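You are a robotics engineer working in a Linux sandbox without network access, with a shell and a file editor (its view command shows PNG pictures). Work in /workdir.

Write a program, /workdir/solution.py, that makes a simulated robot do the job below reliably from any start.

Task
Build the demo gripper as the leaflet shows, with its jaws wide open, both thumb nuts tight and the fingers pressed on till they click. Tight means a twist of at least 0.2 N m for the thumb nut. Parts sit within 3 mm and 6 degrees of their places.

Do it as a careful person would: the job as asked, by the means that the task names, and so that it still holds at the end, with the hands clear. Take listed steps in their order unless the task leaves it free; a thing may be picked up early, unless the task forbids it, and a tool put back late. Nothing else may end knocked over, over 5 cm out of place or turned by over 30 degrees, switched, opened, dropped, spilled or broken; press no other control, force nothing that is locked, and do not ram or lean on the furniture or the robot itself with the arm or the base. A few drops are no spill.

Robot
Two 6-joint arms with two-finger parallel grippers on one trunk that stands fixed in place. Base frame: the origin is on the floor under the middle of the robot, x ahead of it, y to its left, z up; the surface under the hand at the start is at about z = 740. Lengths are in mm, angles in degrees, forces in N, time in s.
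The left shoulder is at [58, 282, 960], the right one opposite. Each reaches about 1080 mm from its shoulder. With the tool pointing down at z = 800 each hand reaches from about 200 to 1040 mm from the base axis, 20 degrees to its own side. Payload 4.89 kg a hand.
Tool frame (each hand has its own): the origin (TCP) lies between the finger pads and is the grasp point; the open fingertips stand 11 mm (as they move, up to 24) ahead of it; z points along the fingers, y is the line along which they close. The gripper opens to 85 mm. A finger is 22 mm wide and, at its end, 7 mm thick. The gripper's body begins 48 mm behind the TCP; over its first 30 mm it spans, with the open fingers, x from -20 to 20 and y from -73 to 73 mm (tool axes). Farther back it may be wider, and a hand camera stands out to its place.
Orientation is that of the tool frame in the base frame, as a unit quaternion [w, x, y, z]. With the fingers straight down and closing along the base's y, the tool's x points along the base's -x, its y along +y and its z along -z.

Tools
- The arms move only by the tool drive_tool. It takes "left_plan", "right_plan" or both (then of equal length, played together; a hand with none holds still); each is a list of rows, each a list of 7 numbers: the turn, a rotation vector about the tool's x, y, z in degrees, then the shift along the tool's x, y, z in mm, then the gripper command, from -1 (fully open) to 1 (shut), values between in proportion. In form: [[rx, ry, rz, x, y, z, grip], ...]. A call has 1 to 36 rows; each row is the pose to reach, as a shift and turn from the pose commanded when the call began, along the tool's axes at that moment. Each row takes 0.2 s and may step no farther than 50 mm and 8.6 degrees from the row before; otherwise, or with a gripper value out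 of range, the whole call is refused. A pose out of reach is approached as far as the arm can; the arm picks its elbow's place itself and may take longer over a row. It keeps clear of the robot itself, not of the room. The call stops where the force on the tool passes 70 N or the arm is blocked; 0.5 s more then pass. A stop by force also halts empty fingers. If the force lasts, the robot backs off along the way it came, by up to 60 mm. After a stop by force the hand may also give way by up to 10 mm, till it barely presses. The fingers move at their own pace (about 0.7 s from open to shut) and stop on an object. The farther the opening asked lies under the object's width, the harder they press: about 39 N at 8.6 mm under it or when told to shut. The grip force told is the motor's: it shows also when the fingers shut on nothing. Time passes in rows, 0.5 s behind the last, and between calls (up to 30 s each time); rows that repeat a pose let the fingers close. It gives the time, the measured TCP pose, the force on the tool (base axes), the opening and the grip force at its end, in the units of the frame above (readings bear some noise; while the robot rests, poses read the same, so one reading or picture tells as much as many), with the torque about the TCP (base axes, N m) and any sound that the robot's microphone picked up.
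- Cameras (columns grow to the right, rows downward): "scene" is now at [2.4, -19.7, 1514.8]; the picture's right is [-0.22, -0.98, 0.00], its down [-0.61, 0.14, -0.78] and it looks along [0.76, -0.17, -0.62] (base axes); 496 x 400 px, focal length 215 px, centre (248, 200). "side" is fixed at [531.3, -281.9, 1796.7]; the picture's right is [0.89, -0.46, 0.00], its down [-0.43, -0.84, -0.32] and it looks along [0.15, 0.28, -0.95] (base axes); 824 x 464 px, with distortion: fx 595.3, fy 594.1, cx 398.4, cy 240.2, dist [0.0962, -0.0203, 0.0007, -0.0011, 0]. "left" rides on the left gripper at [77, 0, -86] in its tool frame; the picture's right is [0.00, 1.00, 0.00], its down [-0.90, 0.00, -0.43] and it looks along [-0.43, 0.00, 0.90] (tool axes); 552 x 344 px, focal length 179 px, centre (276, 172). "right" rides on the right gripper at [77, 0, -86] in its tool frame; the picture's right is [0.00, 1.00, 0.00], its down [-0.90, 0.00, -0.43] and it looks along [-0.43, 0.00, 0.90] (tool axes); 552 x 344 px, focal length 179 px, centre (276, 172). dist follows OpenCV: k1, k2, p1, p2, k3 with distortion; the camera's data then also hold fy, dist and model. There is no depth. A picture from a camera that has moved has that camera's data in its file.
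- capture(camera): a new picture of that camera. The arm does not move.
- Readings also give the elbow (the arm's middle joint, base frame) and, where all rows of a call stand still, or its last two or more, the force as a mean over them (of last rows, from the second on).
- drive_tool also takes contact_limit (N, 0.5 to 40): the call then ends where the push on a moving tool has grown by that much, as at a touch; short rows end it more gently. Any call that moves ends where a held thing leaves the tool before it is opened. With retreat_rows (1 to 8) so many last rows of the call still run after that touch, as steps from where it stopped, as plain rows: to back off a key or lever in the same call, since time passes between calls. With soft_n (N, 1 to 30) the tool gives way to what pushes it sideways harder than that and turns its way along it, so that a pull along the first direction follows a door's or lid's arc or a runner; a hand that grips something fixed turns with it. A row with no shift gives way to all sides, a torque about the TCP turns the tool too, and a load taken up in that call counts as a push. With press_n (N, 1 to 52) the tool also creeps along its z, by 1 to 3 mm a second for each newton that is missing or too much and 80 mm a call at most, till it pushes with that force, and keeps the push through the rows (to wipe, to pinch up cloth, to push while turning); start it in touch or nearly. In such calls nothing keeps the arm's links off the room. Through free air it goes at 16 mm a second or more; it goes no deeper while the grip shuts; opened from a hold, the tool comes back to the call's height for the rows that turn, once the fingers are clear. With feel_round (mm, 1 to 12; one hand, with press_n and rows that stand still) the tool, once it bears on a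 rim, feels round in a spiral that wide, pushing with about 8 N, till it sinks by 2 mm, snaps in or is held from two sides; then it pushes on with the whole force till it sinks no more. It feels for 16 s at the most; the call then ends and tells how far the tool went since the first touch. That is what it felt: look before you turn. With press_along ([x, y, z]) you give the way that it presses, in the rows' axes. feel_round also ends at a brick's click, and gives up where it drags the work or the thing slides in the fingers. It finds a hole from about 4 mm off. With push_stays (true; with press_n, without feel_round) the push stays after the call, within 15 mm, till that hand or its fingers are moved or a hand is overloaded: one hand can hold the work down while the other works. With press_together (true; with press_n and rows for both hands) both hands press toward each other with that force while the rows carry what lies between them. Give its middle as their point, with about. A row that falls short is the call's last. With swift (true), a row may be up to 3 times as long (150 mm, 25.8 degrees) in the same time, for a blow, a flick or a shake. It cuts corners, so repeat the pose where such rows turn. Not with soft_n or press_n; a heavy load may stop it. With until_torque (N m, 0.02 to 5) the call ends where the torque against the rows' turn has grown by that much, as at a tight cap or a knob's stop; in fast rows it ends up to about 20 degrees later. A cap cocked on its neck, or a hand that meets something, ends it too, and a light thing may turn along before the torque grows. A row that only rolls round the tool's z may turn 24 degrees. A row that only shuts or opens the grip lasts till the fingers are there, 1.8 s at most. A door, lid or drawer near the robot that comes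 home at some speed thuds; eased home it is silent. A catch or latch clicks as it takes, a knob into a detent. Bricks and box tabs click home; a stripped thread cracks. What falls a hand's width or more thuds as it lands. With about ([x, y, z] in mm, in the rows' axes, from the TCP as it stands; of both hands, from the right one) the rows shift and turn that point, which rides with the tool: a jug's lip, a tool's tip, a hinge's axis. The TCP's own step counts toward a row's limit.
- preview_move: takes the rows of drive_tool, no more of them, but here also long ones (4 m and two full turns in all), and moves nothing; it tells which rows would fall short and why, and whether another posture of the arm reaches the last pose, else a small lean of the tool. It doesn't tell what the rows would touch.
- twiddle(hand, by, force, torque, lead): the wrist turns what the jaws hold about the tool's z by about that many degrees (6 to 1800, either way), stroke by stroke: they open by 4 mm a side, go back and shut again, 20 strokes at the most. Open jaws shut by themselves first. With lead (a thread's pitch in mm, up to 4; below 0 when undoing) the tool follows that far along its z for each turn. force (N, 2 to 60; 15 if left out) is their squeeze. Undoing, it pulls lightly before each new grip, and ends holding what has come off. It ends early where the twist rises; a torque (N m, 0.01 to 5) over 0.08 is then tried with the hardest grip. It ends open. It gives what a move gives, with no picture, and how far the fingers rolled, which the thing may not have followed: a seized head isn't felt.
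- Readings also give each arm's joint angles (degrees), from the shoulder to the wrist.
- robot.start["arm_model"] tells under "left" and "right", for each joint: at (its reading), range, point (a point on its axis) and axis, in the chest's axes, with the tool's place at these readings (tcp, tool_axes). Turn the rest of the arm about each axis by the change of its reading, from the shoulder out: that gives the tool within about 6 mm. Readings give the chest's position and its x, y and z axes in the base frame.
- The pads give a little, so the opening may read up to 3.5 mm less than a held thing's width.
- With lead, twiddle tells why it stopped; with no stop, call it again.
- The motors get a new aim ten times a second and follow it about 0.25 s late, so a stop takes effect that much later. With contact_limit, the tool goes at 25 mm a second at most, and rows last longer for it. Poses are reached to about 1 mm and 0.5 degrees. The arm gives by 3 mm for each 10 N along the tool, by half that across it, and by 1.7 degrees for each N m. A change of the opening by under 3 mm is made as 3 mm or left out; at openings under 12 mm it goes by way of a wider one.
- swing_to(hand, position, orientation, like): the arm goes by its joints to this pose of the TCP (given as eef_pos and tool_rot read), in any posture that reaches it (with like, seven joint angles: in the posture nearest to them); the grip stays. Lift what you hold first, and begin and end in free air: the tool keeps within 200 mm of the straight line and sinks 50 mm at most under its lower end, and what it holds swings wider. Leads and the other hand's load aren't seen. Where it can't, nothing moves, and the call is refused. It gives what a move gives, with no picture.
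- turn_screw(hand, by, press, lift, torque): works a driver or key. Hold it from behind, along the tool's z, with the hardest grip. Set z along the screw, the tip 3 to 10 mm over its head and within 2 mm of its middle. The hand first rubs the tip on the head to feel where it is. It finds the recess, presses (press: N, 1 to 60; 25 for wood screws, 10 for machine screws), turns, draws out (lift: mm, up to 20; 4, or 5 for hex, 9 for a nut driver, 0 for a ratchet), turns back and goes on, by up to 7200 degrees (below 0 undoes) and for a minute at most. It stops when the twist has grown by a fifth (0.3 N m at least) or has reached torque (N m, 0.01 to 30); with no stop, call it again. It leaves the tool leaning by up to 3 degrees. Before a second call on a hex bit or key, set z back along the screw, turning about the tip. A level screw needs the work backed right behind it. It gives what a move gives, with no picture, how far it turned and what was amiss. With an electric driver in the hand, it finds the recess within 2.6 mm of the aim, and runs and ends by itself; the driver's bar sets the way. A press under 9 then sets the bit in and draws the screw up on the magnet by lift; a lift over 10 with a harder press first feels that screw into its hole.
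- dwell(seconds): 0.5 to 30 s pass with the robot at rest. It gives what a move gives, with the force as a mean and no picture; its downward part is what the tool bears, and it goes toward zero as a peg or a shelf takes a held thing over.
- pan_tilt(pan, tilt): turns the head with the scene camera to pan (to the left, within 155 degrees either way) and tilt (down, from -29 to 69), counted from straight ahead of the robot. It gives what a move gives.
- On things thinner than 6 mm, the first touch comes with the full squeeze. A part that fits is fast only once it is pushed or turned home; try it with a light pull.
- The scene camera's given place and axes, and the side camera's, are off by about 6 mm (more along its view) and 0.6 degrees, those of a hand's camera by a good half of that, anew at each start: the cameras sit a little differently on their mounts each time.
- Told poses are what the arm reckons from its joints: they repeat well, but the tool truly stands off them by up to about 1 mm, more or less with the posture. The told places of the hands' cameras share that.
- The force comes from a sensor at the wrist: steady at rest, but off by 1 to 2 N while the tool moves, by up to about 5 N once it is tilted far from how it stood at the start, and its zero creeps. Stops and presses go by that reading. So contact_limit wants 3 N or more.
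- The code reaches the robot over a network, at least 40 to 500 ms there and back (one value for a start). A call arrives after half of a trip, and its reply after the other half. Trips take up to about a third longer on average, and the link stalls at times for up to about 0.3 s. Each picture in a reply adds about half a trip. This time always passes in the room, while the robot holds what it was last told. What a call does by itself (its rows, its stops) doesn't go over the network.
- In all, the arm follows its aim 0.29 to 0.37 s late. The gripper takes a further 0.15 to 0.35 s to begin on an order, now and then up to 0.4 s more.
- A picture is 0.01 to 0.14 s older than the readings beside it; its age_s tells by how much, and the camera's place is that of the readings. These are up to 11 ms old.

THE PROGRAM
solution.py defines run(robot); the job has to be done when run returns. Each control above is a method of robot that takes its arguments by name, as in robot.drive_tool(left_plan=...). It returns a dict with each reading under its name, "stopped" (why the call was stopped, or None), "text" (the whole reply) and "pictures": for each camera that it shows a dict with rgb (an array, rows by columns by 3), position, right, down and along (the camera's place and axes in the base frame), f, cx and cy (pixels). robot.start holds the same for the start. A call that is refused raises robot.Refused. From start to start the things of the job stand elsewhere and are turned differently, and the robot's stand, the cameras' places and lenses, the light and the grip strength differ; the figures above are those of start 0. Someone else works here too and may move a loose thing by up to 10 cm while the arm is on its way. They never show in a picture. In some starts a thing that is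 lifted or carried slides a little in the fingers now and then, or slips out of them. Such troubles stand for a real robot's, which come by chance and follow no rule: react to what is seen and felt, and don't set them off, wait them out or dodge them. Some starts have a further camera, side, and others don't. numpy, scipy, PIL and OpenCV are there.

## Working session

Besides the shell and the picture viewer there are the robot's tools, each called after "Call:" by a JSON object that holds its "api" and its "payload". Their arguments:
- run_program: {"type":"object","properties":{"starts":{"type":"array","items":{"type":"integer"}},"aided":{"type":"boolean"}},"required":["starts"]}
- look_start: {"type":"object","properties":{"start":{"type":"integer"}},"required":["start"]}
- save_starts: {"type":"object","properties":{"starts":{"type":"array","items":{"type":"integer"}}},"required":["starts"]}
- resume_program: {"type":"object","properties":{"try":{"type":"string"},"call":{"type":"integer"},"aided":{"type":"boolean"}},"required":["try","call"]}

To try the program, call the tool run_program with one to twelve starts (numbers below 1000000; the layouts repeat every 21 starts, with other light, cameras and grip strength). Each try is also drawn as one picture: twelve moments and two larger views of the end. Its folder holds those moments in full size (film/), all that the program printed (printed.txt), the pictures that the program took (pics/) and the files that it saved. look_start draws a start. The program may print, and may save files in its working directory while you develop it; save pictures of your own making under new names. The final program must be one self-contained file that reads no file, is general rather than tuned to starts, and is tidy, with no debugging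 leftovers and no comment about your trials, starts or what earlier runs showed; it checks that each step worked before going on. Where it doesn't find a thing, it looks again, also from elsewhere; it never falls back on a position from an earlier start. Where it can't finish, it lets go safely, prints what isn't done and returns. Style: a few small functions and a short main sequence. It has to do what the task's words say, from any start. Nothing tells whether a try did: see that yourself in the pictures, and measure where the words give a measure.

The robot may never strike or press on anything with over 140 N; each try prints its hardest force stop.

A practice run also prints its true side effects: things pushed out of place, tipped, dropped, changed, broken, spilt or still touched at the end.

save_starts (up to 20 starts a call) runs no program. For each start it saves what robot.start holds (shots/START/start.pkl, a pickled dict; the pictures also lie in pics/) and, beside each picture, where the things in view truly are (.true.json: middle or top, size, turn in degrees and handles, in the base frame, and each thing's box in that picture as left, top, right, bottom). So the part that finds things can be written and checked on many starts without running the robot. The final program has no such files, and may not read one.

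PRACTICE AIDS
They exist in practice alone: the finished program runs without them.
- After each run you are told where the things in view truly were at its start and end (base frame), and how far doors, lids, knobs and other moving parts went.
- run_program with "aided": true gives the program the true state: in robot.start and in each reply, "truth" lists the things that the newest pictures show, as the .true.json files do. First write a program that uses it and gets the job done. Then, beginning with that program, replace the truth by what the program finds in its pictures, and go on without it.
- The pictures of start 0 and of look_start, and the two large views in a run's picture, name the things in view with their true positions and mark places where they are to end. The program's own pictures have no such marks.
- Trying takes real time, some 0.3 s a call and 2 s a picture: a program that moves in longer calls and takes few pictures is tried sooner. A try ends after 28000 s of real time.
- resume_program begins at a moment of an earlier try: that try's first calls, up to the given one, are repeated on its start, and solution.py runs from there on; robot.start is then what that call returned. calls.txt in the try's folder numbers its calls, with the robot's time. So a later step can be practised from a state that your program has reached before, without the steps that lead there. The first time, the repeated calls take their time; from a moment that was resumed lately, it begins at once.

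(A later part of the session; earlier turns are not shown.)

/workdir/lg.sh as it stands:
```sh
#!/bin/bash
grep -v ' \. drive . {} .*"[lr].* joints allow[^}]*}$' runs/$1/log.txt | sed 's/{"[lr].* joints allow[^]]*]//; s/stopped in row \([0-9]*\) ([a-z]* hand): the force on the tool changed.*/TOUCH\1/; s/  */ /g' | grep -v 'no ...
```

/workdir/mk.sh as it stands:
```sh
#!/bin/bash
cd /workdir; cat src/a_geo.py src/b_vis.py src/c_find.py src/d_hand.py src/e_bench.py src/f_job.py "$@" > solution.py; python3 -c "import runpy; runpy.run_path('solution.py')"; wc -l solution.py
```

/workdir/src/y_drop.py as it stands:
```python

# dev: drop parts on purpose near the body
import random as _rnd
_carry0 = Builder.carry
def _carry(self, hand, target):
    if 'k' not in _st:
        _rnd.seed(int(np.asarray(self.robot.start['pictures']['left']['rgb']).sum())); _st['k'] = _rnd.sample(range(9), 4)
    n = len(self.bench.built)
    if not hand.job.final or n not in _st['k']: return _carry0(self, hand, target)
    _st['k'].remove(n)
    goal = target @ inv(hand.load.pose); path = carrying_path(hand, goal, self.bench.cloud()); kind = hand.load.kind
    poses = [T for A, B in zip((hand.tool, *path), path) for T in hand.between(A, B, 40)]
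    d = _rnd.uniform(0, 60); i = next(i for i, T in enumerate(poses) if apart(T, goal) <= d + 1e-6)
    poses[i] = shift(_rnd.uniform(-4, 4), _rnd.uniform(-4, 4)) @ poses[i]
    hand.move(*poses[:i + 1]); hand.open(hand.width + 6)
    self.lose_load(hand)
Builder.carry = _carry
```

```bash
cd /workdir; cp -r src src_v3; sed -i 's/d = _rnd.uniform(0, 60); i/d = _rnd.uniform(0, 60 if _rnd.random() < 0.5 else apart(poses[0], goal)); i/' src/y_drop.py; ./mk.sh src/z_dev.py src/y_drop.py
```

```text
1764 solution.py
```

Call:
{"api": "run_program", "payload": {"starts": [89,90,91,92,93,94,95,96,97,98], "aided": true}}

```text
start 89: the program ran to its end; ended at 2300 s after 772 calls; force stops 0; side effects: none; picture: runs/021_start89/film.png
truly, at the start (base frame, mm): gripper body middle [815.0, -53.0, 779.0], turned -140.0 degrees; flanged bush middle [730.0, 281.0, 746.0], turned 70.0 degrees; pinion gear middle [835.0, 159.0, 745.0], turned -89.0 degrees; jaw rack middle [983.0, 111.0, 759.0], turned -80.0 degrees; jaw rack middle [681.0, 241.0, 759.0], turned 79.0 degrees; gripper cover middle [878.0, 368.0, 750.0], turned -151.0 degrees; thumb nut middle [766.0, 223.0, 747.0], turned 171.0 degrees; gripper finger middle [696.0, -253.0, 771.0], turned -161.0 degrees; thumb nut middle [660.0, 145.0, 747.0], turned 94.0 degrees; gripper finger middle [627.0, -76.0, 771.0], turned 7.0 degrees
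truly, at the end (base frame, mm): gripper body middle [814.0, -55.0, 779.0], turned -142.0 degrees; flanged bush middle [814.0, -55.0, 792.0], turned 68.0 degrees; pinion gear middle [814.0, -55.0, 793.0], turned -111.0 degrees; jaw rack middle [829.0, -35.0, 802.0], turned -142.0 degrees; jaw rack middle [799.0, -75.0, 802.0], turned 37.0 degrees; gripper cover middle [814.0, -55.0, 809.0], turned -142.0 degrees; thumb nut middle [837.0, -84.0, 812.0], turned 89.0 degrees; gripper finger middle [776.0, -84.0, 836.0], turned 38.0 degrees; thumb nut middle [791.0, -26.0, 812.0], turned 66.0 degrees; gripper finger middle [852.0, -26.0, 836.0], turned -141.0 degrees
Setback: the bush slipped out of the left hand
 search bush v 19 true [([82, 119, 6], 0)] found None
Setback: the cover slipped out of the left hand
 search cover v 65 true [([38, 64, 48], 35)] found ([39, 65, 48], 35)
 search cover v 72 true [([-1, 146, 10], 0)] found None
Setback: the finger slipped out of the right hand
 search finger v 167 true [([-95, -25, 31], 0)] found ([-94, -24, 32], 0)
 search finger v 174 true [] found None
Setback: the finger slipped out of the right hand
 search finger v 202 true [([-7, -19, 87], 106)] found ([-6, -19, 87], 106)
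 search finger v 209 true [] found None
The gripper is built.
robot time 2300.1 calls 772 picks 20 cpu 612

start 90: the program ran to its end; ended at 1889 s after 726 calls; force stops 0; side effects: none; picture: runs/021_start90/film.png
truly, at the start (base frame, mm): gripper body middle [720.0, -350.0, 779.0], turned -140.0 degrees; flanged bush middle [849.0, -182.0, 746.0], turned 4.0 degrees; pinion gear middle [780.0, 168.0, 745.0], turned -80.0 degrees; jaw rack middle [774.0, 314.0, 759.0], turned 123.0 degrees; jaw rack middle [962.0, -35.0, 759.0], turned 105.0 degrees; gripper cover middle [922.0, 160.0, 750.0], turned -139.0 degrees; thumb nut middle [760.0, 31.0, 747.0], turned -144.0 degrees; gripper finger middle [901.0, 52.0, 771.0], turned 103.0 degrees; thumb nut middle [832.0, -10.0, 747.0], turned -145.0 degrees; gripper finger middle [792.0, -163.0, 771.0], turned 96.0 degrees
truly, at the end (base frame, mm): gripper body middle [718.0, -346.0, 779.0], turned -141.0 degrees; flanged bush middle [718.0, -347.0, 792.0], turned -2.0 degrees; pinion gear middle [718.0, -347.0, 793.0], turned -171.0 degrees; jaw rack middle [733.0, -326.0, 802.0], turned -141.0 degrees; jaw rack middle [704.0, -367.0, 802.0], turned 39.0 degrees; gripper cover middle [718.0, -346.0, 809.0], turned -141.0 degrees; thumb nut middle [695.0, -317.0, 812.0], turned 158.0 degrees; gripper finger middle [682.0, -376.0, 836.0], turned 39.0 degrees; thumb nut middle [741.0, -375.0, 812.0], turned 132.0 degrees; gripper finger middle [755.0, -316.0, 836.0], turned -141.0 degrees
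Setback: the pinion slipped out of the right hand
 search pinion v 31 true [] found None
Setback: the rack slipped out of the right hand
 search rack v 65 true [] found None
Setback: the cover slipped out of the right hand
 search cover v 87 true [([46, 52, 53], 47)] found ([46, 52, 53], 47)
 search cover v 94 true [] found None
Setback: the nut slipped out of the right hand
 search nut v 112 true [] found None
The gripper is built.
robot time 1889.2 calls 726 picks 19 cpu 369

start 91: the program ran to its end; ended at 2157 s after 756 calls; force stops 0; side effects: none; picture: runs/021_start91/film.png
truly, at the start (base frame, mm): gripper body middle [779.0, -72.0, 779.0], turned 153.0 degrees; flanged bush middle [771.0, -236.0, 746.0], turned -40.0 degrees; pinion gear middle [691.0, 297.0, 745.0], turned -142.0 degrees; jaw rack middle [824.0, 63.0, 759.0], turned -84.0 degrees; jaw rack middle [664.0, 220.0, 759.0], turned 136.0 degrees; gripper cover middle [909.0, 200.0, 750.0], turned -178.0 degrees; thumb nut middle [775.0, 138.0, 747.0], turned 142.0 degrees; gripper finger middle [902.0, -56.0, 771.0], turned 125.0 degrees; thumb nut middle [618.0, -135.0, 747.0], turned 48.0 degrees; gripper finger middle [821.0, -229.0, 771.0], turned -19.0 degrees
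truly, at the end (base frame, mm): gripper body middle [778.0, -73.0, 779.0], turned 152.0 degrees; flanged bush middle [778.0, -73.0, 792.0], turned -117.0 degrees; pinion gear middle [778.0, -73.0, 793.0], turned -86.0 degrees; jaw rack middle [802.0, -78.0, 802.0], turned 152.0 degrees; jaw rack middle [754.0, -68.0, 802.0], turned -28.0 degrees; gripper cover middle [778.0, -73.0, 809.0], turned 152.0 degrees; thumb nut middle [761.0, -106.0, 812.0], turned 59.0 degrees; gripper finger middle [737.0, -51.0, 836.0], turned -28.0 degrees; thumb nut middle [795.0, -40.0, 812.0], turned 24.0 degrees; gripper finger middle [820.0, -95.0, 836.0], turned 152.0 degrees
Setback: the bush slipped out of the right hand
 search bush v 19 true [([-8, 13, 52], 0)] found ([-7, 13, 52], 2)
 search bush v 26 true [([19, 131, 6], 0)] found None
Setback: the rack slipped out of the left hand
 search rack v 64 true [] found None
Setback: the finger slipped out of the right hand
 search finger v 166 true [([36, -81, 11], 93)] found None
Setback: the finger slipped out of the left hand
 search finger v 201 true [([125, 4, 11], 93)] found None
The gripper is built.
robot time 2157.0 calls 756 picks 19 cpu 429

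start 92: the program ran to its end; ended at 2223 s after 836 calls; force stops 0; side effects: none; picture: runs/021_start92/film.png
truly, at the start (base frame, mm): gripper body middle [839.0, 90.0, 779.0], turned -84.0 degrees; flanged bush middle [934.0, 185.0, 746.0], turned 171.0 degrees; pinion gear middle [747.0, 331.0, 745.0], turned -144.0 degrees; jaw rack middle [690.0, 290.0, 759.0], turned -84.0 degrees; jaw rack middle [712.0, 185.0, 759.0], turned 10.0 degrees; gripper cover middle [902.0, 338.0, 750.0], turned -3.0 degrees; thumb nut middle [905.0, -153.0, 747.0], turned 91.0 degrees; gripper finger middle [841.0, -59.0, 771.0], turned -95.0 degrees; thumb nut middle [949.0, 52.0, 747.0], turned -4.0 degrees; gripper finger middle [884.0, -228.0, 771.0], turned -66.0 degrees
truly, at the end (base frame, mm): gripper body middle [838.0, 90.0, 779.0], turned -84.0 degrees; flanged bush middle [838.0, 90.0, 792.0], turned 151.0 degrees; pinion gear middle [838.0, 90.0, 793.0], turned -141.0 degrees; jaw rack middle [829.0, 113.0, 802.0], turned -85.0 degrees; jaw rack middle [847.0, 69.0, 802.0], turned 95.0 degrees; gripper cover middle [838.0, 90.0, 809.0], turned -84.0 degrees; thumb nut middle [875.0, 94.0, 812.0], turned 88.0 degrees; gripper finger middle [843.0, 44.0, 836.0], turned 95.0 degrees; thumb nut middle [801.0, 86.0, 812.0], turned -17.0 degrees; gripper finger middle [834.0, 137.0, 836.0], turned -85.0 degrees
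Setback: the pinion slipped out of the left hand
 search pinion v 31 true [([19, 2, 55], 34)] found ([18, 2, 56], 36)
 search pinion v 38 true [([24, 115, 5], 0)] found None
Setback: the rack slipped out of the left hand
 search rack v 56 true [([-20, -3, 66], 7)] found ([-20, -3, 67], 6)
 search rack v 63 true [] found None
Setback: the nut slipped out of the left hand
 search nut v 104 true [([31, 56, 13], 146)] found ([30, 57, 14], 140)
 search nut v 111 true [([83, 104, 12], 90)] found None
Setback: the finger slipped out of the left hand
 search finger v 214 true [([-149, 11, 31], 0)] found None
The gripper is built.
robot time 2222.6 calls 836 picks 23 cpu 522

start 93: the program ran to its end; ended at 2062 s after 753 calls; force stops 0; side effects: none; picture: runs/021_start93/film.png
truly, at the start (base frame, mm): gripper body middle [683.0, -253.0, 779.0], turned -59.0 degrees; flanged bush middle [654.0, -108.0, 746.0], turned 81.0 degrees; pinion gear middle [697.0, 168.0, 745.0], turned 28.0 degrees; jaw rack middle [800.0, 149.0, 759.0], turned -157.0 degrees; jaw rack middle [877.0, 2.0, 759.0], turned -126.0 degrees; gripper cover middle [803.0, 317.0, 750.0], turned -47.0 degrees; thumb nut middle [801.0, -160.0, 747.0], turned 172.0 degrees; gripper finger middle [862.0, -67.0, 771.0], turned -177.0 degrees; thumb nut middle [838.0, -265.0, 747.0], turned -11.0 degrees; gripper finger middle [896.0, -339.0, 771.0], turned -155.0 degrees
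truly, at the end (base frame, mm): gripper body middle [682.0, -253.0, 779.0], turned -59.0 degrees; flanged bush middle [682.0, -253.0, 792.0], turned 61.0 degrees; pinion gear middle [682.0, -253.0, 793.0], turned -29.0 degrees; jaw rack middle [664.0, -236.0, 802.0], turned -59.0 degrees; jaw rack middle [701.0, -270.0, 802.0], turned 121.0 degrees; gripper cover middle [682.0, -253.0, 809.0], turned -59.0 degrees; thumb nut middle [650.0, -272.0, 812.0], turned 96.0 degrees; gripper finger middle [707.0, -294.0, 836.0], turned 121.0 degrees; thumb nut middle [714.0, -234.0, 812.0], turned -35.0 degrees; gripper finger middle [658.0, -212.0, 836.0], turned -59.0 degrees
Setback: the rack slipped out of the right hand
 search rack v 39 true [([-19, -1, 66], 6)] found ([-19, -1, 66], 5)
 search rack v 46 true [] found None
Setback: the rack slipped out of the left hand
 search rack v 67 true [] found None
Setback: the nut slipped out of the right hand
 search nut v 97 true [([6, 21, 75], 45)] found ([6, 20, 75], 47)
 search nut v 104 true [] found None
Setback: the finger slipped out of the right hand
 search finger v 189 true [([-34, -28, 95], 0)] found ([-34, -27, 95], 0)
 search finger v 196 true [([-42, -136, 31], 0)] found None
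The gripper is built.
robot time 2061.9 calls 753 picks 18 cpu 539

start 94: the program ran to its end; ended at 2441 s after 859 calls; force stops 0; side effects: none; picture: runs/021_start94/film.png
truly, at the start (base frame, mm): gripper body middle [861.0, -19.0, 779.0], turned -105.0 degrees; flanged bush middle [687.0, -192.0, 746.0], turned -39.0 degrees; pinion gear middle [664.0, 77.0, 745.0], turned 108.0 degrees; jaw rack middle [714.0, 151.0, 759.0], turned -103.0 degrees; jaw rack middle [737.0, 45.0, 759.0], turned 78.0 degrees; gripper cover middle [852.0, 237.0, 750.0], turned -104.0 degrees; thumb nut middle [820.0, -177.0, 747.0], turned -112.0 degrees; gripper finger middle [795.0, -416.0, 771.0], turned -29.0 degrees; thumb nut middle [791.0, -341.0, 747.0], turned -132.0 degrees; gripper finger middle [698.0, -280.0, 771.0], turned 144.0 degrees
truly, at the end (base frame, mm): gripper body middle [813.0, -37.0, 779.0], turned -106.0 degrees; flanged bush middle [813.0, -37.0, 792.0], turned -52.0 degrees; pinion gear middle [812.0, -36.0, 793.0], turned 74.0 degrees; jaw rack middle [813.0, -62.0, 802.0], turned 74.0 degrees; jaw rack middle [812.0, -11.0, 802.0], turned -106.0 degrees; gripper cover middle [812.0, -37.0, 809.0], turned -106.0 degrees; thumb nut middle [777.0, -27.0, 812.0], turned -149.0 degrees; gripper finger middle [800.0, -82.0, 836.0], turned 75.0 degrees; thumb nut middle [848.0, -47.0, 812.0], turned -179.0 degrees; gripper finger middle [973.0, -26.0, 752.0], turned -164.0 degrees
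Setback: the bush slipped out of the right hand
 search bush v 26 true [] found None
Setback: the rack slipped out of the right hand
 search rack v 52 true [([76, 30, 11], 81), ([59, 96, 19], 0)] found ([76, 29, 12], 81)
 search rack v 59 true [([59, 96, 19], 0)] found None
Setback: the rack is no longer where it was seen
Setback: the nut slipped out of the right hand
 search nut v 156 true [([-68, -38, 20], 47)] found ([-67, -39, 21], 51)
 search nut v 163 true [] found None
Setback: the finger slipped out of the right hand
 search finger v 217 true [] found None
Setback: the finger cannot be got at
Setback: the finger cannot be got at
Setback: the finger cannot be got at
Setback: the finger cannot be got at
Setback: the finger cannot be got at
Setback: the finger cannot be got at
Setback: the finger cannot be got at
Not done: fitting finger 2, opening the jaws wide
robot time 2440.7 calls 859 picks 17 cpu 517

start 95: the program ran to its end; ended at 2355 s after 795 calls; force stops 0; side effects: none; picture: runs/021_start95/film.png
truly, at the start (base frame, mm): gripper body middle [725.0, 32.0, 779.0], turned 151.0 degrees; flanged bush middle [732.0, 351.0, 746.0], turned 49.0 degrees; pinion gear middle [801.0, 221.0, 745.0], turned -41.0 degrees; jaw rack middle [649.0, 278.0, 759.0], turned -79.0 degrees; jaw rack middle [650.0, 162.0, 759.0], turned -13.0 degrees; gripper cover middle [843.0, 363.0, 750.0], turned -60.0 degrees; thumb nut middle [782.0, 160.0, 747.0], turned 150.0 degrees; gripper finger middle [597.0, 97.0, 771.0], turned 137.0 degrees; thumb nut middle [691.0, -197.0, 747.0], turned 99.0 degrees; gripper finger middle [911.0, 108.0, 771.0], turned -98.0 degrees
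truly, at the end (base frame, mm): gripper body middle [724.0, 32.0, 779.0], turned 151.0 degrees; flanged bush middle [724.0, 32.0, 792.0], turned 62.0 degrees; pinion gear middle [724.0, 32.0, 793.0], turned 4.0 degrees; jaw rack middle [700.0, 37.0, 802.0], turned -29.0 degrees; jaw rack middle [748.0, 26.0, 802.0], turned 151.0 degrees; gripper cover middle [724.0, 32.0, 809.0], turned -29.0 degrees; thumb nut middle [706.0, -1.0, 812.0], turned 158.0 degrees; gripper finger middle [765.0, 9.0, 836.0], turned 151.0 degrees; thumb nut middle [742.0, 64.0, 812.0], turned 73.0 degrees; gripper finger middle [683.0, 55.0, 836.0], turned -30.0 degrees
Setback: the bush slipped out of the left hand
 search bush v 19 true [([25, -1, 51], 107)] found ([25, 0, 51], 109)
 search bush v 26 true [([21, 92, 7], 108)] found None
Setback: the rack slipped out of the left hand
 search rack v 66 true [([-2, -8, 62], 0)] found ([-3, -7, 63], 0)
 search rack v 73 true [([-43, 126, 19], 0)] found None
Setback: the nut slipped out of the right hand
 search nut v 110 true [([11, -140, 7], 0), ([0, 38, 81], 21)] found ([0, 39, 81], 24)
 search nut v 117 true [([12, -141, 7], 0)] found None
Setback: the finger slipped out of the left hand
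 search finger v 214 true [([42, -73, 15], 103)] found ([42, -72, 17], 102)
 search finger v 221 true [] found None
The gripper is built.
robot time 2355.1 calls 795 picks 20 cpu 527

start 96: the program ran to its end; ended at 389 s after 137 calls; force stops 11, the hardest at 369 N; side effects: gripper finger0 on the floor; pressed on gripper bench with the arm or base; picture: runs/021_start96/film.png
truly, at the start (base frame, mm): gripper body middle [901.0, 104.0, 779.0], turned 152.0 degrees; flanged bush middle [729.0, 191.0, 746.0], turned 18.0 degrees; pinion gear middle [720.0, -126.0, 745.0], turned 87.0 degrees; jaw rack middle [672.0, 95.0, 759.0], turned -5.0 degrees; jaw rack middle [875.0, -18.0, 759.0], turned 177.0 degrees; gripper cover middle [839.0, 283.0, 750.0], turned -153.0 degrees; thumb nut middle [771.0, -168.0, 747.0], turned -138.0 degrees; gripper finger middle [743.0, -52.0, 771.0], turned -73.0 degrees; thumb nut middle [695.0, 42.0, 747.0], turned 170.0 degrees; gripper finger middle [703.0, -230.0, 771.0], turned 118.0 degrees
truly, at the end (base frame, mm): gripper body middle [837.0, 121.0, 779.0], turned 153.0 degrees; flanged bush middle [677.0, 176.0, 747.0], turned 91.0 degrees; pinion gear middle [705.0, -126.0, 745.0], turned 80.0 degrees; jaw rack middle [734.0, 31.0, 759.0], turned 9.0 degrees; jaw rack middle [875.0, -18.0, 759.0], turned 177.0 degrees; gripper cover middle [839.0, 283.0, 750.0], turned -153.0 degrees; thumb nut middle [766.0, -169.0, 748.0], turned -138.0 degrees; gripper finger middle [179.0, -379.0, 11.0], turned -89.0 degrees; thumb nut middle [706.0, -16.0, 748.0], turned -11.0 degrees; gripper finger middle [706.0, -257.0, 752.0], turned 134.0 degrees
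ured one
Setback: the right hand was stopped: stopped in row 4 (right hand): the force on the tool passed its limit at 137 N (the readings are from after the stop); the commanded pose is now the measured one
Setback: the right hand was stopped: stopped in row 2 (right hand): the force on the tool passed its limit at 265 N (the readings are from after the stop); the commanded pose is now the measured one
Setback: the right hand was stopped: stopped in row 1 (right hand): the force on the tool passed its limit at 229 N (the readings are from after the stop); the commanded pose is now the measured one
Setback: the right hand was stopped: stopped in row 1 (right hand): the force on the tool passed its limit at 147 N (the readings are from after the stop); the commanded pose is now the measured one
Setback: the right hand was stopped: stopped in row 3 (right hand): the force on the tool passed its limit at 199 N (the readings are from after the stop); the commanded pose is now the measured one
Setback: the right hand was stopped: stopped in row 1 (right hand): the arm was blocked (arm near the robot's body); the commanded pose is now the measured one
Setback: the right hand was stopped: stopped in row 3 (right hand): the arm was blocked (arm near the robot's body); the commanded pose is now the measured one
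Setback: the right hand was stopped: stopped in row 3 (right hand): the arm was blocked (arm near the robot's body); the commanded pose is now the measured one
Setback: the right hand was stopped: stopped in row 2 (right hand): the arm was blocked (arm near the robot's body); the commanded pose is now the measured one
Setback: the right hand was stopped: stopped in row 1 (right hand): the force on the tool passed its limit at 331 N (the readings are from after the stop); the commanded pose is now the measured one
Setback: the right hand was stopped: stopped in row 2 (right hand): the force on the tool passed its limit at 143 N (the readings are from after the stop); the commanded pose is now the measured one
Setback: the right hand was stopped: stopped in row 2 (right hand): the force on the tool passed its limit at 116 N (the readings are from after the stop); the commanded pose is now the measured one
Not done: fitting bush 1, fitting pinion 1, fitting rack 1, fitting rack 2, fitting cover 1, fitting nut 1, tightening nut 1, fitting nut 2, tightening nut 2, fitting finger 1, fitting finger 2, opening the jaws wide
robot time 389.3 calls 137 picks 4 cpu 89

start 97: the program ran to its end; ended at 2044 s after 784 calls; force stops 0; side effects: none; picture: runs/021_start97/film.png
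truly, at the start (base frame, mm): gripper body middle [915.0, -68.0, 779.0], turned -118.0 degrees; flanged bush middle [724.0, 129.0, 746.0], turned 141.0 degrees; pinion gear middle [724.0, 394.0, 745.0], turned -148.0 degrees; jaw rack middle [623.0, 148.0, 759.0], turned -106.0 degrees; jaw rack middle [771.0, -32.0, 759.0], turned 47.0 degrees; gripper cover middle [790.0, 251.0, 750.0], turned 94.0 degrees; thumb nut middle [646.0, -240.0, 747.0], turned 25.0 degrees; gripper finger middle [628.0, -89.0, 771.0], turned -58.0 degrees; thumb nut middle [647.0, -188.0, 747.0], turned 74.0 degrees; gripper finger middle [849.0, -191.0, 771.0], turned 171.0 degrees
truly, at the end (base frame, mm): gripper body middle [843.0, -117.0, 779.0], turned -118.0 degrees; flanged bush middle [843.0, -117.0, 792.0], turned 129.0 degrees; pinion gear middle [843.0, -117.0, 793.0], turned 124.0 degrees; jaw rack middle [848.0, -93.0, 802.0], turned -118.0 degrees; jaw rack middle [838.0, -140.0, 802.0], turned 62.0 degrees; gripper cover middle [843.0, -117.0, 809.0], turned 62.0 degrees; thumb nut middle [876.0, -134.0, 812.0], turned 10.0 degrees; gripper finger middle [865.0, -76.0, 836.0], turned -118.0 degrees; thumb nut middle [811.0, -99.0, 812.0], turned -128.0 degrees; gripper finger middle [821.0, -158.0, 836.0], turned 62.0 degrees
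Setback: the rack slipped out of the right hand
 search rack v 58 true [([17, 7, 65], 13)] found ([18, 8, 66], 13)
 search rack v 65 true [] found None
Setback: the cover slipped out of the right hand
 search cover v 87 true [([6, 13, 90], 3)] found ([6, 14, 91], 3)
 search cover v 94 true [([6, 144, 10], 0)] found None
Setback: the nut slipped out of the right hand
 search nut v 112 true [] found None
Setback: the nut slipped out of the right hand
 search nut v 183 true [([0, -38, 78], 0)] found ([0, -37, 78], 2)
The gripper is built.
robot time 2043.4 calls 784 picks 21 cpu 569

start 98: the program ran to its end; ended at 2006 s after 793 calls; force stops 0; side effects: none; picture: runs/021_start98/film.png
truly, at the start (base frame, mm): gripper body middle [802.0, -146.0, 779.0], turned 38.0 degrees; flanged bush middle [627.0, 98.0, 746.0], turned 143.0 degrees; pinion gear middle [683.0, 249.0, 745.0], turned 173.0 degrees; jaw rack middle [704.0, 349.0, 759.0], turned -157.0 degrees; jaw rack middle [721.0, 56.0, 759.0], turned 15.0 degrees; gripper cover middle [937.0, 224.0, 750.0], turned 178.0 degrees; thumb nut middle [655.0, -232.0, 747.0], turned -34.0 degrees; gripper finger middle [815.0, -341.0, 771.0], turned -134.0 degrees; thumb nut middle [772.0, -19.0, 747.0], turned 67.0 degrees; gripper finger middle [935.0, -9.0, 771.0], turned 18.0 degrees
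truly, at the end (base frame, mm): gripper body middle [802.0, -144.0, 779.0], turned 35.0 degrees; flanged bush middle [802.0, -144.0, 792.0], turned 118.0 degrees; pinion gear middle [802.0, -144.0, 793.0], turned 68.0 degrees; jaw rack middle [788.0, -163.0, 802.0], turned 35.0 degrees; jaw rack middle [818.0, -125.0, 802.0], turned -145.0 degrees; gripper cover middle [802.0, -144.0, 809.0], turned -145.0 degrees; thumb nut middle [781.0, -114.0, 812.0], turned -67.0 degrees; gripper finger middle [841.0, -117.0, 836.0], turned -145.0 degrees; thumb nut middle [823.0, -174.0, 812.0], turned 16.0 degrees; gripper finger middle [764.0, -171.0, 836.0], turned 35.0 degrees
Setback: the pinion is no longer where it was seen
Setback: the pinion slipped out of the right hand
 search pinion v 38 true [([43, 15, 52], 163)] found ([45, 14, 53], 16)
 search pinion v 45 true [([-57, 128, 5], 180)] found None
Setback: the rack slipped out of the right hand
 search rack v 75 true [([24, 11, 73], 8)] found ([24, 10, 73], 8)
 search rack v 82 true [([-56, 129, 19], 0)] found None
Setback: the cover slipped out of the right hand
 search cover v 104 true [([28, 105, 21], 14)] found ([28, 104, 21], 14)
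 search cover v 111 true [] found None
Setback: the finger slipped out of the right hand
 search finger v 214 true [([-22, -110, 11], 93)] found None
The gripper is built.
robot time 2005.9 calls 793 picks 21 cpu 578
```

```bash
cd /workdir; ./lg.sh 021_start96 | grep -A1000 'install' | grep -v -- '-> (<\|-> True <body\|keep_album\|look_round' | sed 's/(the readings.*//' | cut -c1-260 | sed -n '18,75p'
```

```text
 169.6 #57 locate . bush
 175.6 #59 look view23 l [728.2 191.5 860.7] r[ 12.4 179.4 -0. ] 
 175.6 #59 -> <bush [730.0 191.1 740.0] r[0. 0. 0.] q0.53> 
 175.6 #59 -> Move(left <bush [730.0 191.1 740.0] r[0. 0. 0.] q0.53> w12+14 lean 0/0 twist -7/-1 G[-0.0 0.0 27.4] r[ 23.5 178.5 -0. ] -> [834.7 123.3 787.0] r[0. 0. 1.9] True) 
 180.7 #61 look view24 l [730.2 191.4 812.8] r[ -23.2 -178.2 0.1] 
 180.7 #61 prefit [-0.7 -0.2 0.0] r[0. 0. 0.] 0.62
 184.8 #63 . drive l {'contact_limit': 8} at [730.2, 191.5, 766.6] F [0.3, 0.0, 0.5] M [0.0, 0.06, 0.01] w 25.9 g 0.0 
 186.5 #65 look view25 l [728.9 191.3 767.5] r[ 24. 178.2 0. ] 
 186.5 #65 prefit [-0.4 0.9 0.0] r[0. 0. 0.] 0.47
 186.5 #65 mount . left bush [0.0 0.0 47.0] r[0. 0. 0.]
 191.3 #67 DROP bush after 4.8 tool z 842 from body 49
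 191.3 #67 !! SETBACK the bush slipped out of the left hand
 191.3 #67 empty_hands .
 193.9 #69 install . bush 1
 193.9 #69 search_body .
 199.8 #71 look view26 l [838.8 123.6 894.7] r[-172.2 -50.7 0.5] TRUE bush [807.0, 142.0, 790.0] y118.0 t180
 204.4 #73 look view27 l [831.4 123.7 894.2] r[ 85.9 158.2 -0.7] TRUE bush [807.0, 142.0, 790.0] y118.0 t180
 209.1 #75 look view28 l [834.0 120.6 893.8] r[-50.5 172.6 -0.1] TRUE bush [807.0, 142.0, 790.0] y118.0 t180
 213.7 #77 look view29 l [838.5 122.8 893.7] r[-158.1 85.9 0. ] TRUE bush [807.0, 142.0, 790.0] y118.0 t180
 213.7 #77 search
 213.7 #77 -> <bush [807.7 141.7 796.1] r[-37.2 173.2 -2.5] q0.74> (20.7s)
 213.7 #77 -> <bush [807.7 141.7 796.1] r[-37.2 173.2 -2.5] q0.74> (31.6s)
 213.7 #77 adopt . <bush [807.7 141.7 796.1] r[-37.2 173.2 -2.5] q0.74> ([0.0 0.0 47.0] r[0. 0. 0.], [0.0 0.0 47.0] r[ 0. 0. 180.])
 213.7 #77 -> False 
 213.7 #77 plan_rescue
 213.7 #77 -> Move(left <bush [807.7 141.7 796.1] r[-37.2 173.2 -2.5] q0.74> w18+8 lean 6/8 twist -53/-0 G[-0.0 -2.6 -18.6] r[-5.9 5.9 89.9] -> [680.0 180.0 751.2] r[-115.7 137.9 0. ] False) (3.9s)
 252.6 #80 look view30 l [806.0 137.2 859.7] r[ -95.5 -148.6 -7.4] TRUE bush [807.0, 142.0, 790.0] y118.0 t180
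 252.6 #80 prefit [-0.2 0.8 -0.0] r[ 0. -0. 0.] 0.75
 256.8 #82 . drive l {'contact_limit': 8} at [808.2, 139.8, 814.4] F [-0.1, -0.3, 0.7] M [0.03, 0.0, 0.03] w 25.9 g 0.1 
 258.5 #84 look view31 l [807.8 141.1 815.2] r[ -95.5 -148.6 -7.4] TRUE bush [808.0, 142.0, 790.0] y118.0 t180
 258.5 #84 prefit [-0.7 -0.7 0.1] r[ 0. -0. 0.] 0.55
 258.5 #84 set_down . left [680.0 180.0 751.2] r[-115.7 137.9 0. ]
 262.6 #86 look view32 l [681.0 178.4 782.3] r[ -15. -172. -1.4] TRUE bush [679.0, 179.0, 757.0] y174.0 t177 INHAND [ 0.5 -0.2 0.6]
 262.6 #86 -> True [-0.3 -1.1 0.5] r[-0. -0.2 0.2] w18.0 
 266.6 #88 . drive l {'contact_limit': 5} at [682.5, 179.8, 770.3] F [0.2, -0.1, 0.9] M [0.04, 0.04, 0.02] w 18.0 g 27.0 TOUCH6
 270.2 #90 search_body .
 276.5 #92 look view33 l [840.0 122.8 894.6] r[-172.4 -51.1 -0.2] TRUE bush [679.0, 180.0, 746.0] y174.0 t180
 281.1 #94 look view34 l [833.0 123.6 893.9] r[ -85.4 -158.4 0.5] TRUE bush [679.0, 180.0, 746.0] y174.0 t180
 285.8 #96 look view35 l [834.9 120.1 893.9] r[ 51.9 -172.1 0.3] TRUE bush [679.0, 180.0, 746.0] y174.0 t180
 290.4 #98 look view36 l [839.6 122.1 894.4] r[158.1 -86.1 0.1] TRUE bush [679.0, 180.0, 746.0] y174.0 t180
 290.4 #98 search
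 290.4 #98 -> 
 290.4 #98 -> inward 0.0 
 290.4 #98 locate . bush
 309.5 #100 look view37 l [677.5 180.3 860.4] r[ 14.8 179.3 -0. ] TRUE bush [679.0, 180.0, 746.0] y174.0 t180
 309.5 #100 examine . left <bush [680.1 179.2 751.2] r[-55.8 171.1 0. ] q0.75>
 315.3 #102 look view38 l [681.6 180.4 859.9] r[-137.2 -116.3 -0.3] TRUE bush [679.0, 180.0, 746.0] y174.0 t180
 320.0 #104 look view39 l [679.3 178.4 861.0] r[ -15.3 -179.2 -0.1] TRUE bush [679.0, 180.0, 746.0] y174.0 t180
 324.7 #106 look view40 l [681.0 177.5 860.9] r[ 115.9 -137.4 0.1] TRUE bush [679.0, 180.0, 746.0] y174.0 t180
 324.7 #106 -> True 
 324.7 #106 -> <bush [679.7 179.5 751.2] r[-55.8 171.1 0. ] q0.76> 
 324.7 #106 -> Move(right <bush [679.7 179.5 751.2] r[-55.8 171.1 0. ] q0.76> w18+14 lean 8/65 twist 138/100 G[-5.9 -5.9 -16.3] r[ -8.8 -3.7 -134.8] -> [675.6 183.1 749.0] r[-10. 114. -53.6] False) 
 339.1 #110 look view41 r [694.3 177.1 810.4] r[-178.6 13.8 11.8] TRUE bush [679.0, 180.0, 746.0] y174.0 t180
 339.1 #110 prefit [0.8 1.1 0.0] r[-0. 0. -0.] 0.78
 343.3 #112 . drive r {'contact_limit': 8} at [686.6, 178.2, 767.3] F [0.1, 0.8, 0.7] M [-0.1, -0.02, -0.01] w 32.4 g 0.0 
 345.2 #114 look view42 r [686.8 178.4 767.8] r[-178.6 13.8 11.8] TRUE bush [679.0, 179.0, 746.0] y174.0 t179
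 345.2 #114 prefit [0.6 0.4 0.0] r[-0. 0. -0.] 0.64
 345.2 #114 set_down . right [675.6 183.1 749.0] r[-10. 114. -53.6]
```

View /workdir/runs/021_start96/film.png

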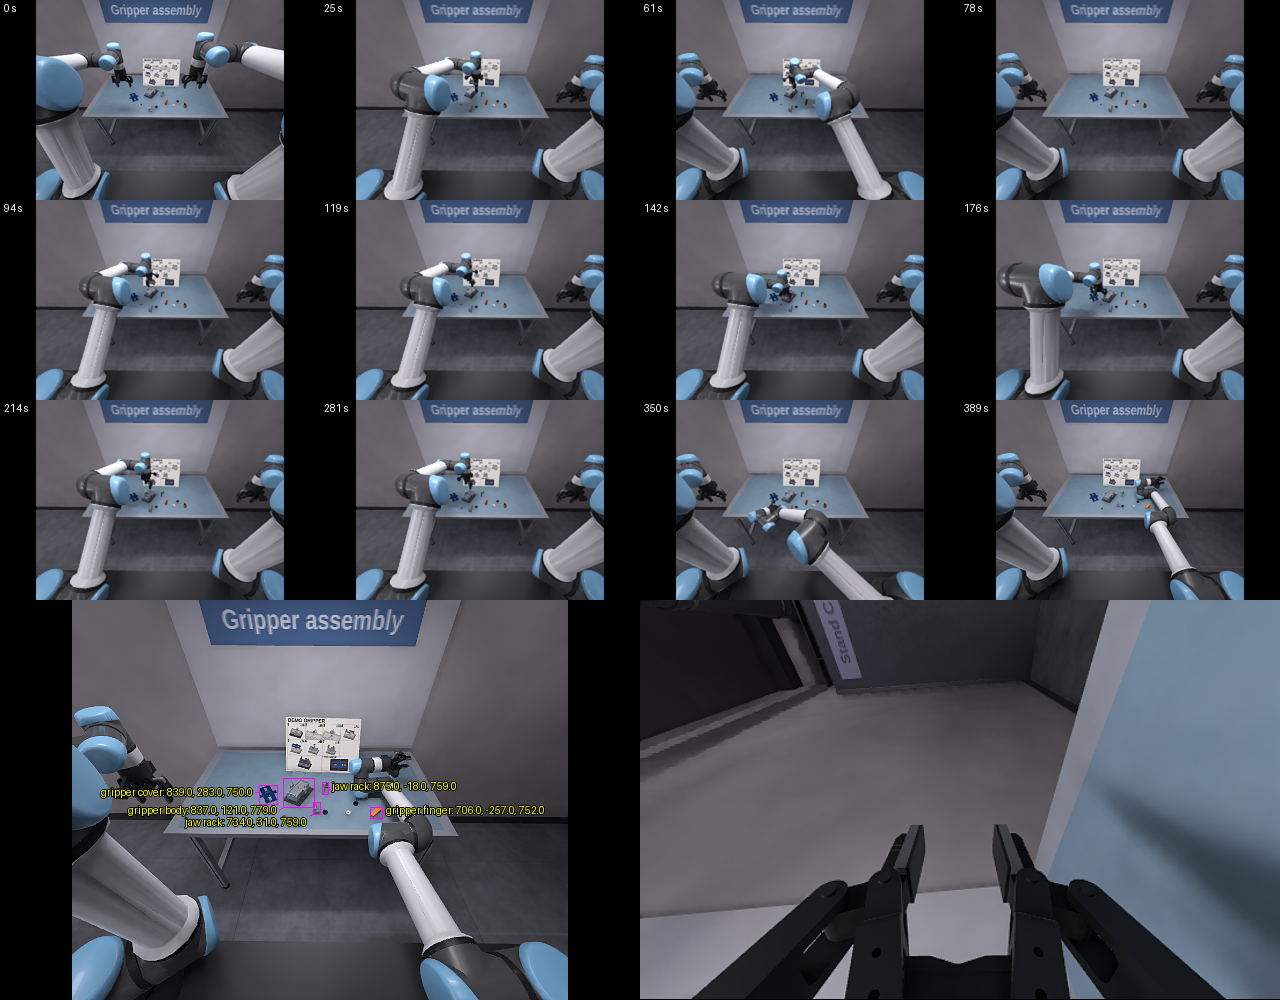

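```bash
cd /workdir; grep -A40 '#114 *set_down' runs/021_start96/log.txt | grep -v 'note\|refit_body' | sed 's/(the readings.*one//; s/{.stopped.*//; s/  */ /g' | cut -c1-420 | head -30; ls runs/021_start96
```

```text
 345.2 #114 set_down . right [675.6 183.1 749.0] r[-10. 114. -53.6]
 349.7 #116 look view43 r [665.5 190.5 776.5] r[131.6 -41.9 83.3] TRUE bush [680.0, 180.0, 762.0] y155.0 t108 INHAND [ 0.8 0.3 -0.8]
 349.7 #116 refit_load right view43
 349.7 #116 -> True [0.6 0.6 0.3] r[-0. -0.1 0. ] w17.6 
 353.5 #118 . drive r {'contact_limit': 5} at [664.7, 190.7, 761.2] F [-1.1, -0.2, 1.9] M [0.03, -0.03, 0.06] w 17.6 g 26.7 
 357.1 #120 locate . bush
 358.6 #121 . drive r {} at [724.9, 171.5, 823.7] F [55.3, -18.8, -7.9] M [0.44, 0.55, 1.93] w 33.5 g 0.0 stopped in row 1 (right hand): the force on the tool passed its limit at 369 N '}
 358.6 #121 !! SETBACK the right hand was stopped: stopped in row 1 (right hand): the force on the tool passed its limit at 369 N 
 358.6 #121 empty_hands .
 358.6 #121 check_body .
 362.2 #122 . drive r {} at [818.2, 112.9, 867.7] F [37.3, 9.7, -9.1] M [0.36, -1.8, -1.18] w 22.7 g 0.0 stopped in row 2 (right hand): the force on the tool passed its limit at 281 N '}
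 362.2 #122 !! SETBACK the right hand was stopped: stopped in row 2 (right hand): the force on the tool passed its limit at 281 N 
 362.2 #122 empty_hands .
 362.2 #122 check_body .
 364.0 #123 . drive r {} at [799.0, 89.9, 876.3] F [3.6, -6.8, 14.9] M [-0.29, 1.44, 0.66] w 43.6 g 0.0 stopped in row 3 (right hand): the force on the tool passed its limit at 94 N '}
 364.0 #123 !! SETBACK the right hand was stopped: stopped in row 3 (right hand): the force on the tool passed its limit at 94 N 
 364.0 #123 empty_hands .
 364.0 #123 check_body .
 365.4 #124 . drive r {} at [824.3, 72.6, 884.5] F [32.7, -27.7, 30.1] M [-1.93, 2.32, 2.72] w 36.4 g 0.0 stopped in row 4 (right hand): the force on the tool passed its limit at 137 N '}
 365.4 #124 !! SETBACK the right hand was stopped: stopped in row 4 (right hand): the force on the tool passed its limit at 137 N 
 365.4 #124 empty_hands .
 365.4 #124 check_body .
 366.6 #125 . drive r {} at [878.2, 49.6, 894.6] F [0.3, -4.9, 2.6] M [0.48, 0.12, 0.6] w 28.4 g 0.2 stopped in row 2 (right hand): the force on the tool passed its limit at 265 N '}
 366.6 #125 !! SETBACK the right hand was stopped: stopped in row 2 (right hand): the force on the tool passed its limit at 265 N 
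 366.6 #125 empty_hands .
 366.6 #125 check_body .
 368.2 #126 . drive r {} at [897.0, 34.4, 871.9] F [69.2, 7.1, -28.9] M [0.26, -3.23, -1.21] w 39.6 g 0.0 stopped in row 1 (right hand): the force on the tool passed its limit at 229 N '}
 368.2 #126 !! SETBACK the right hand was stopped: stopped in row 1 (right hand): the force on the tool passed its limit at 229 N 
 368.2 #126 empty_hands .
 368.2 #126 check_body .
calls.txt
film
film.png
log.txt
pics
printed.txt
solution.py
views.pkl
```

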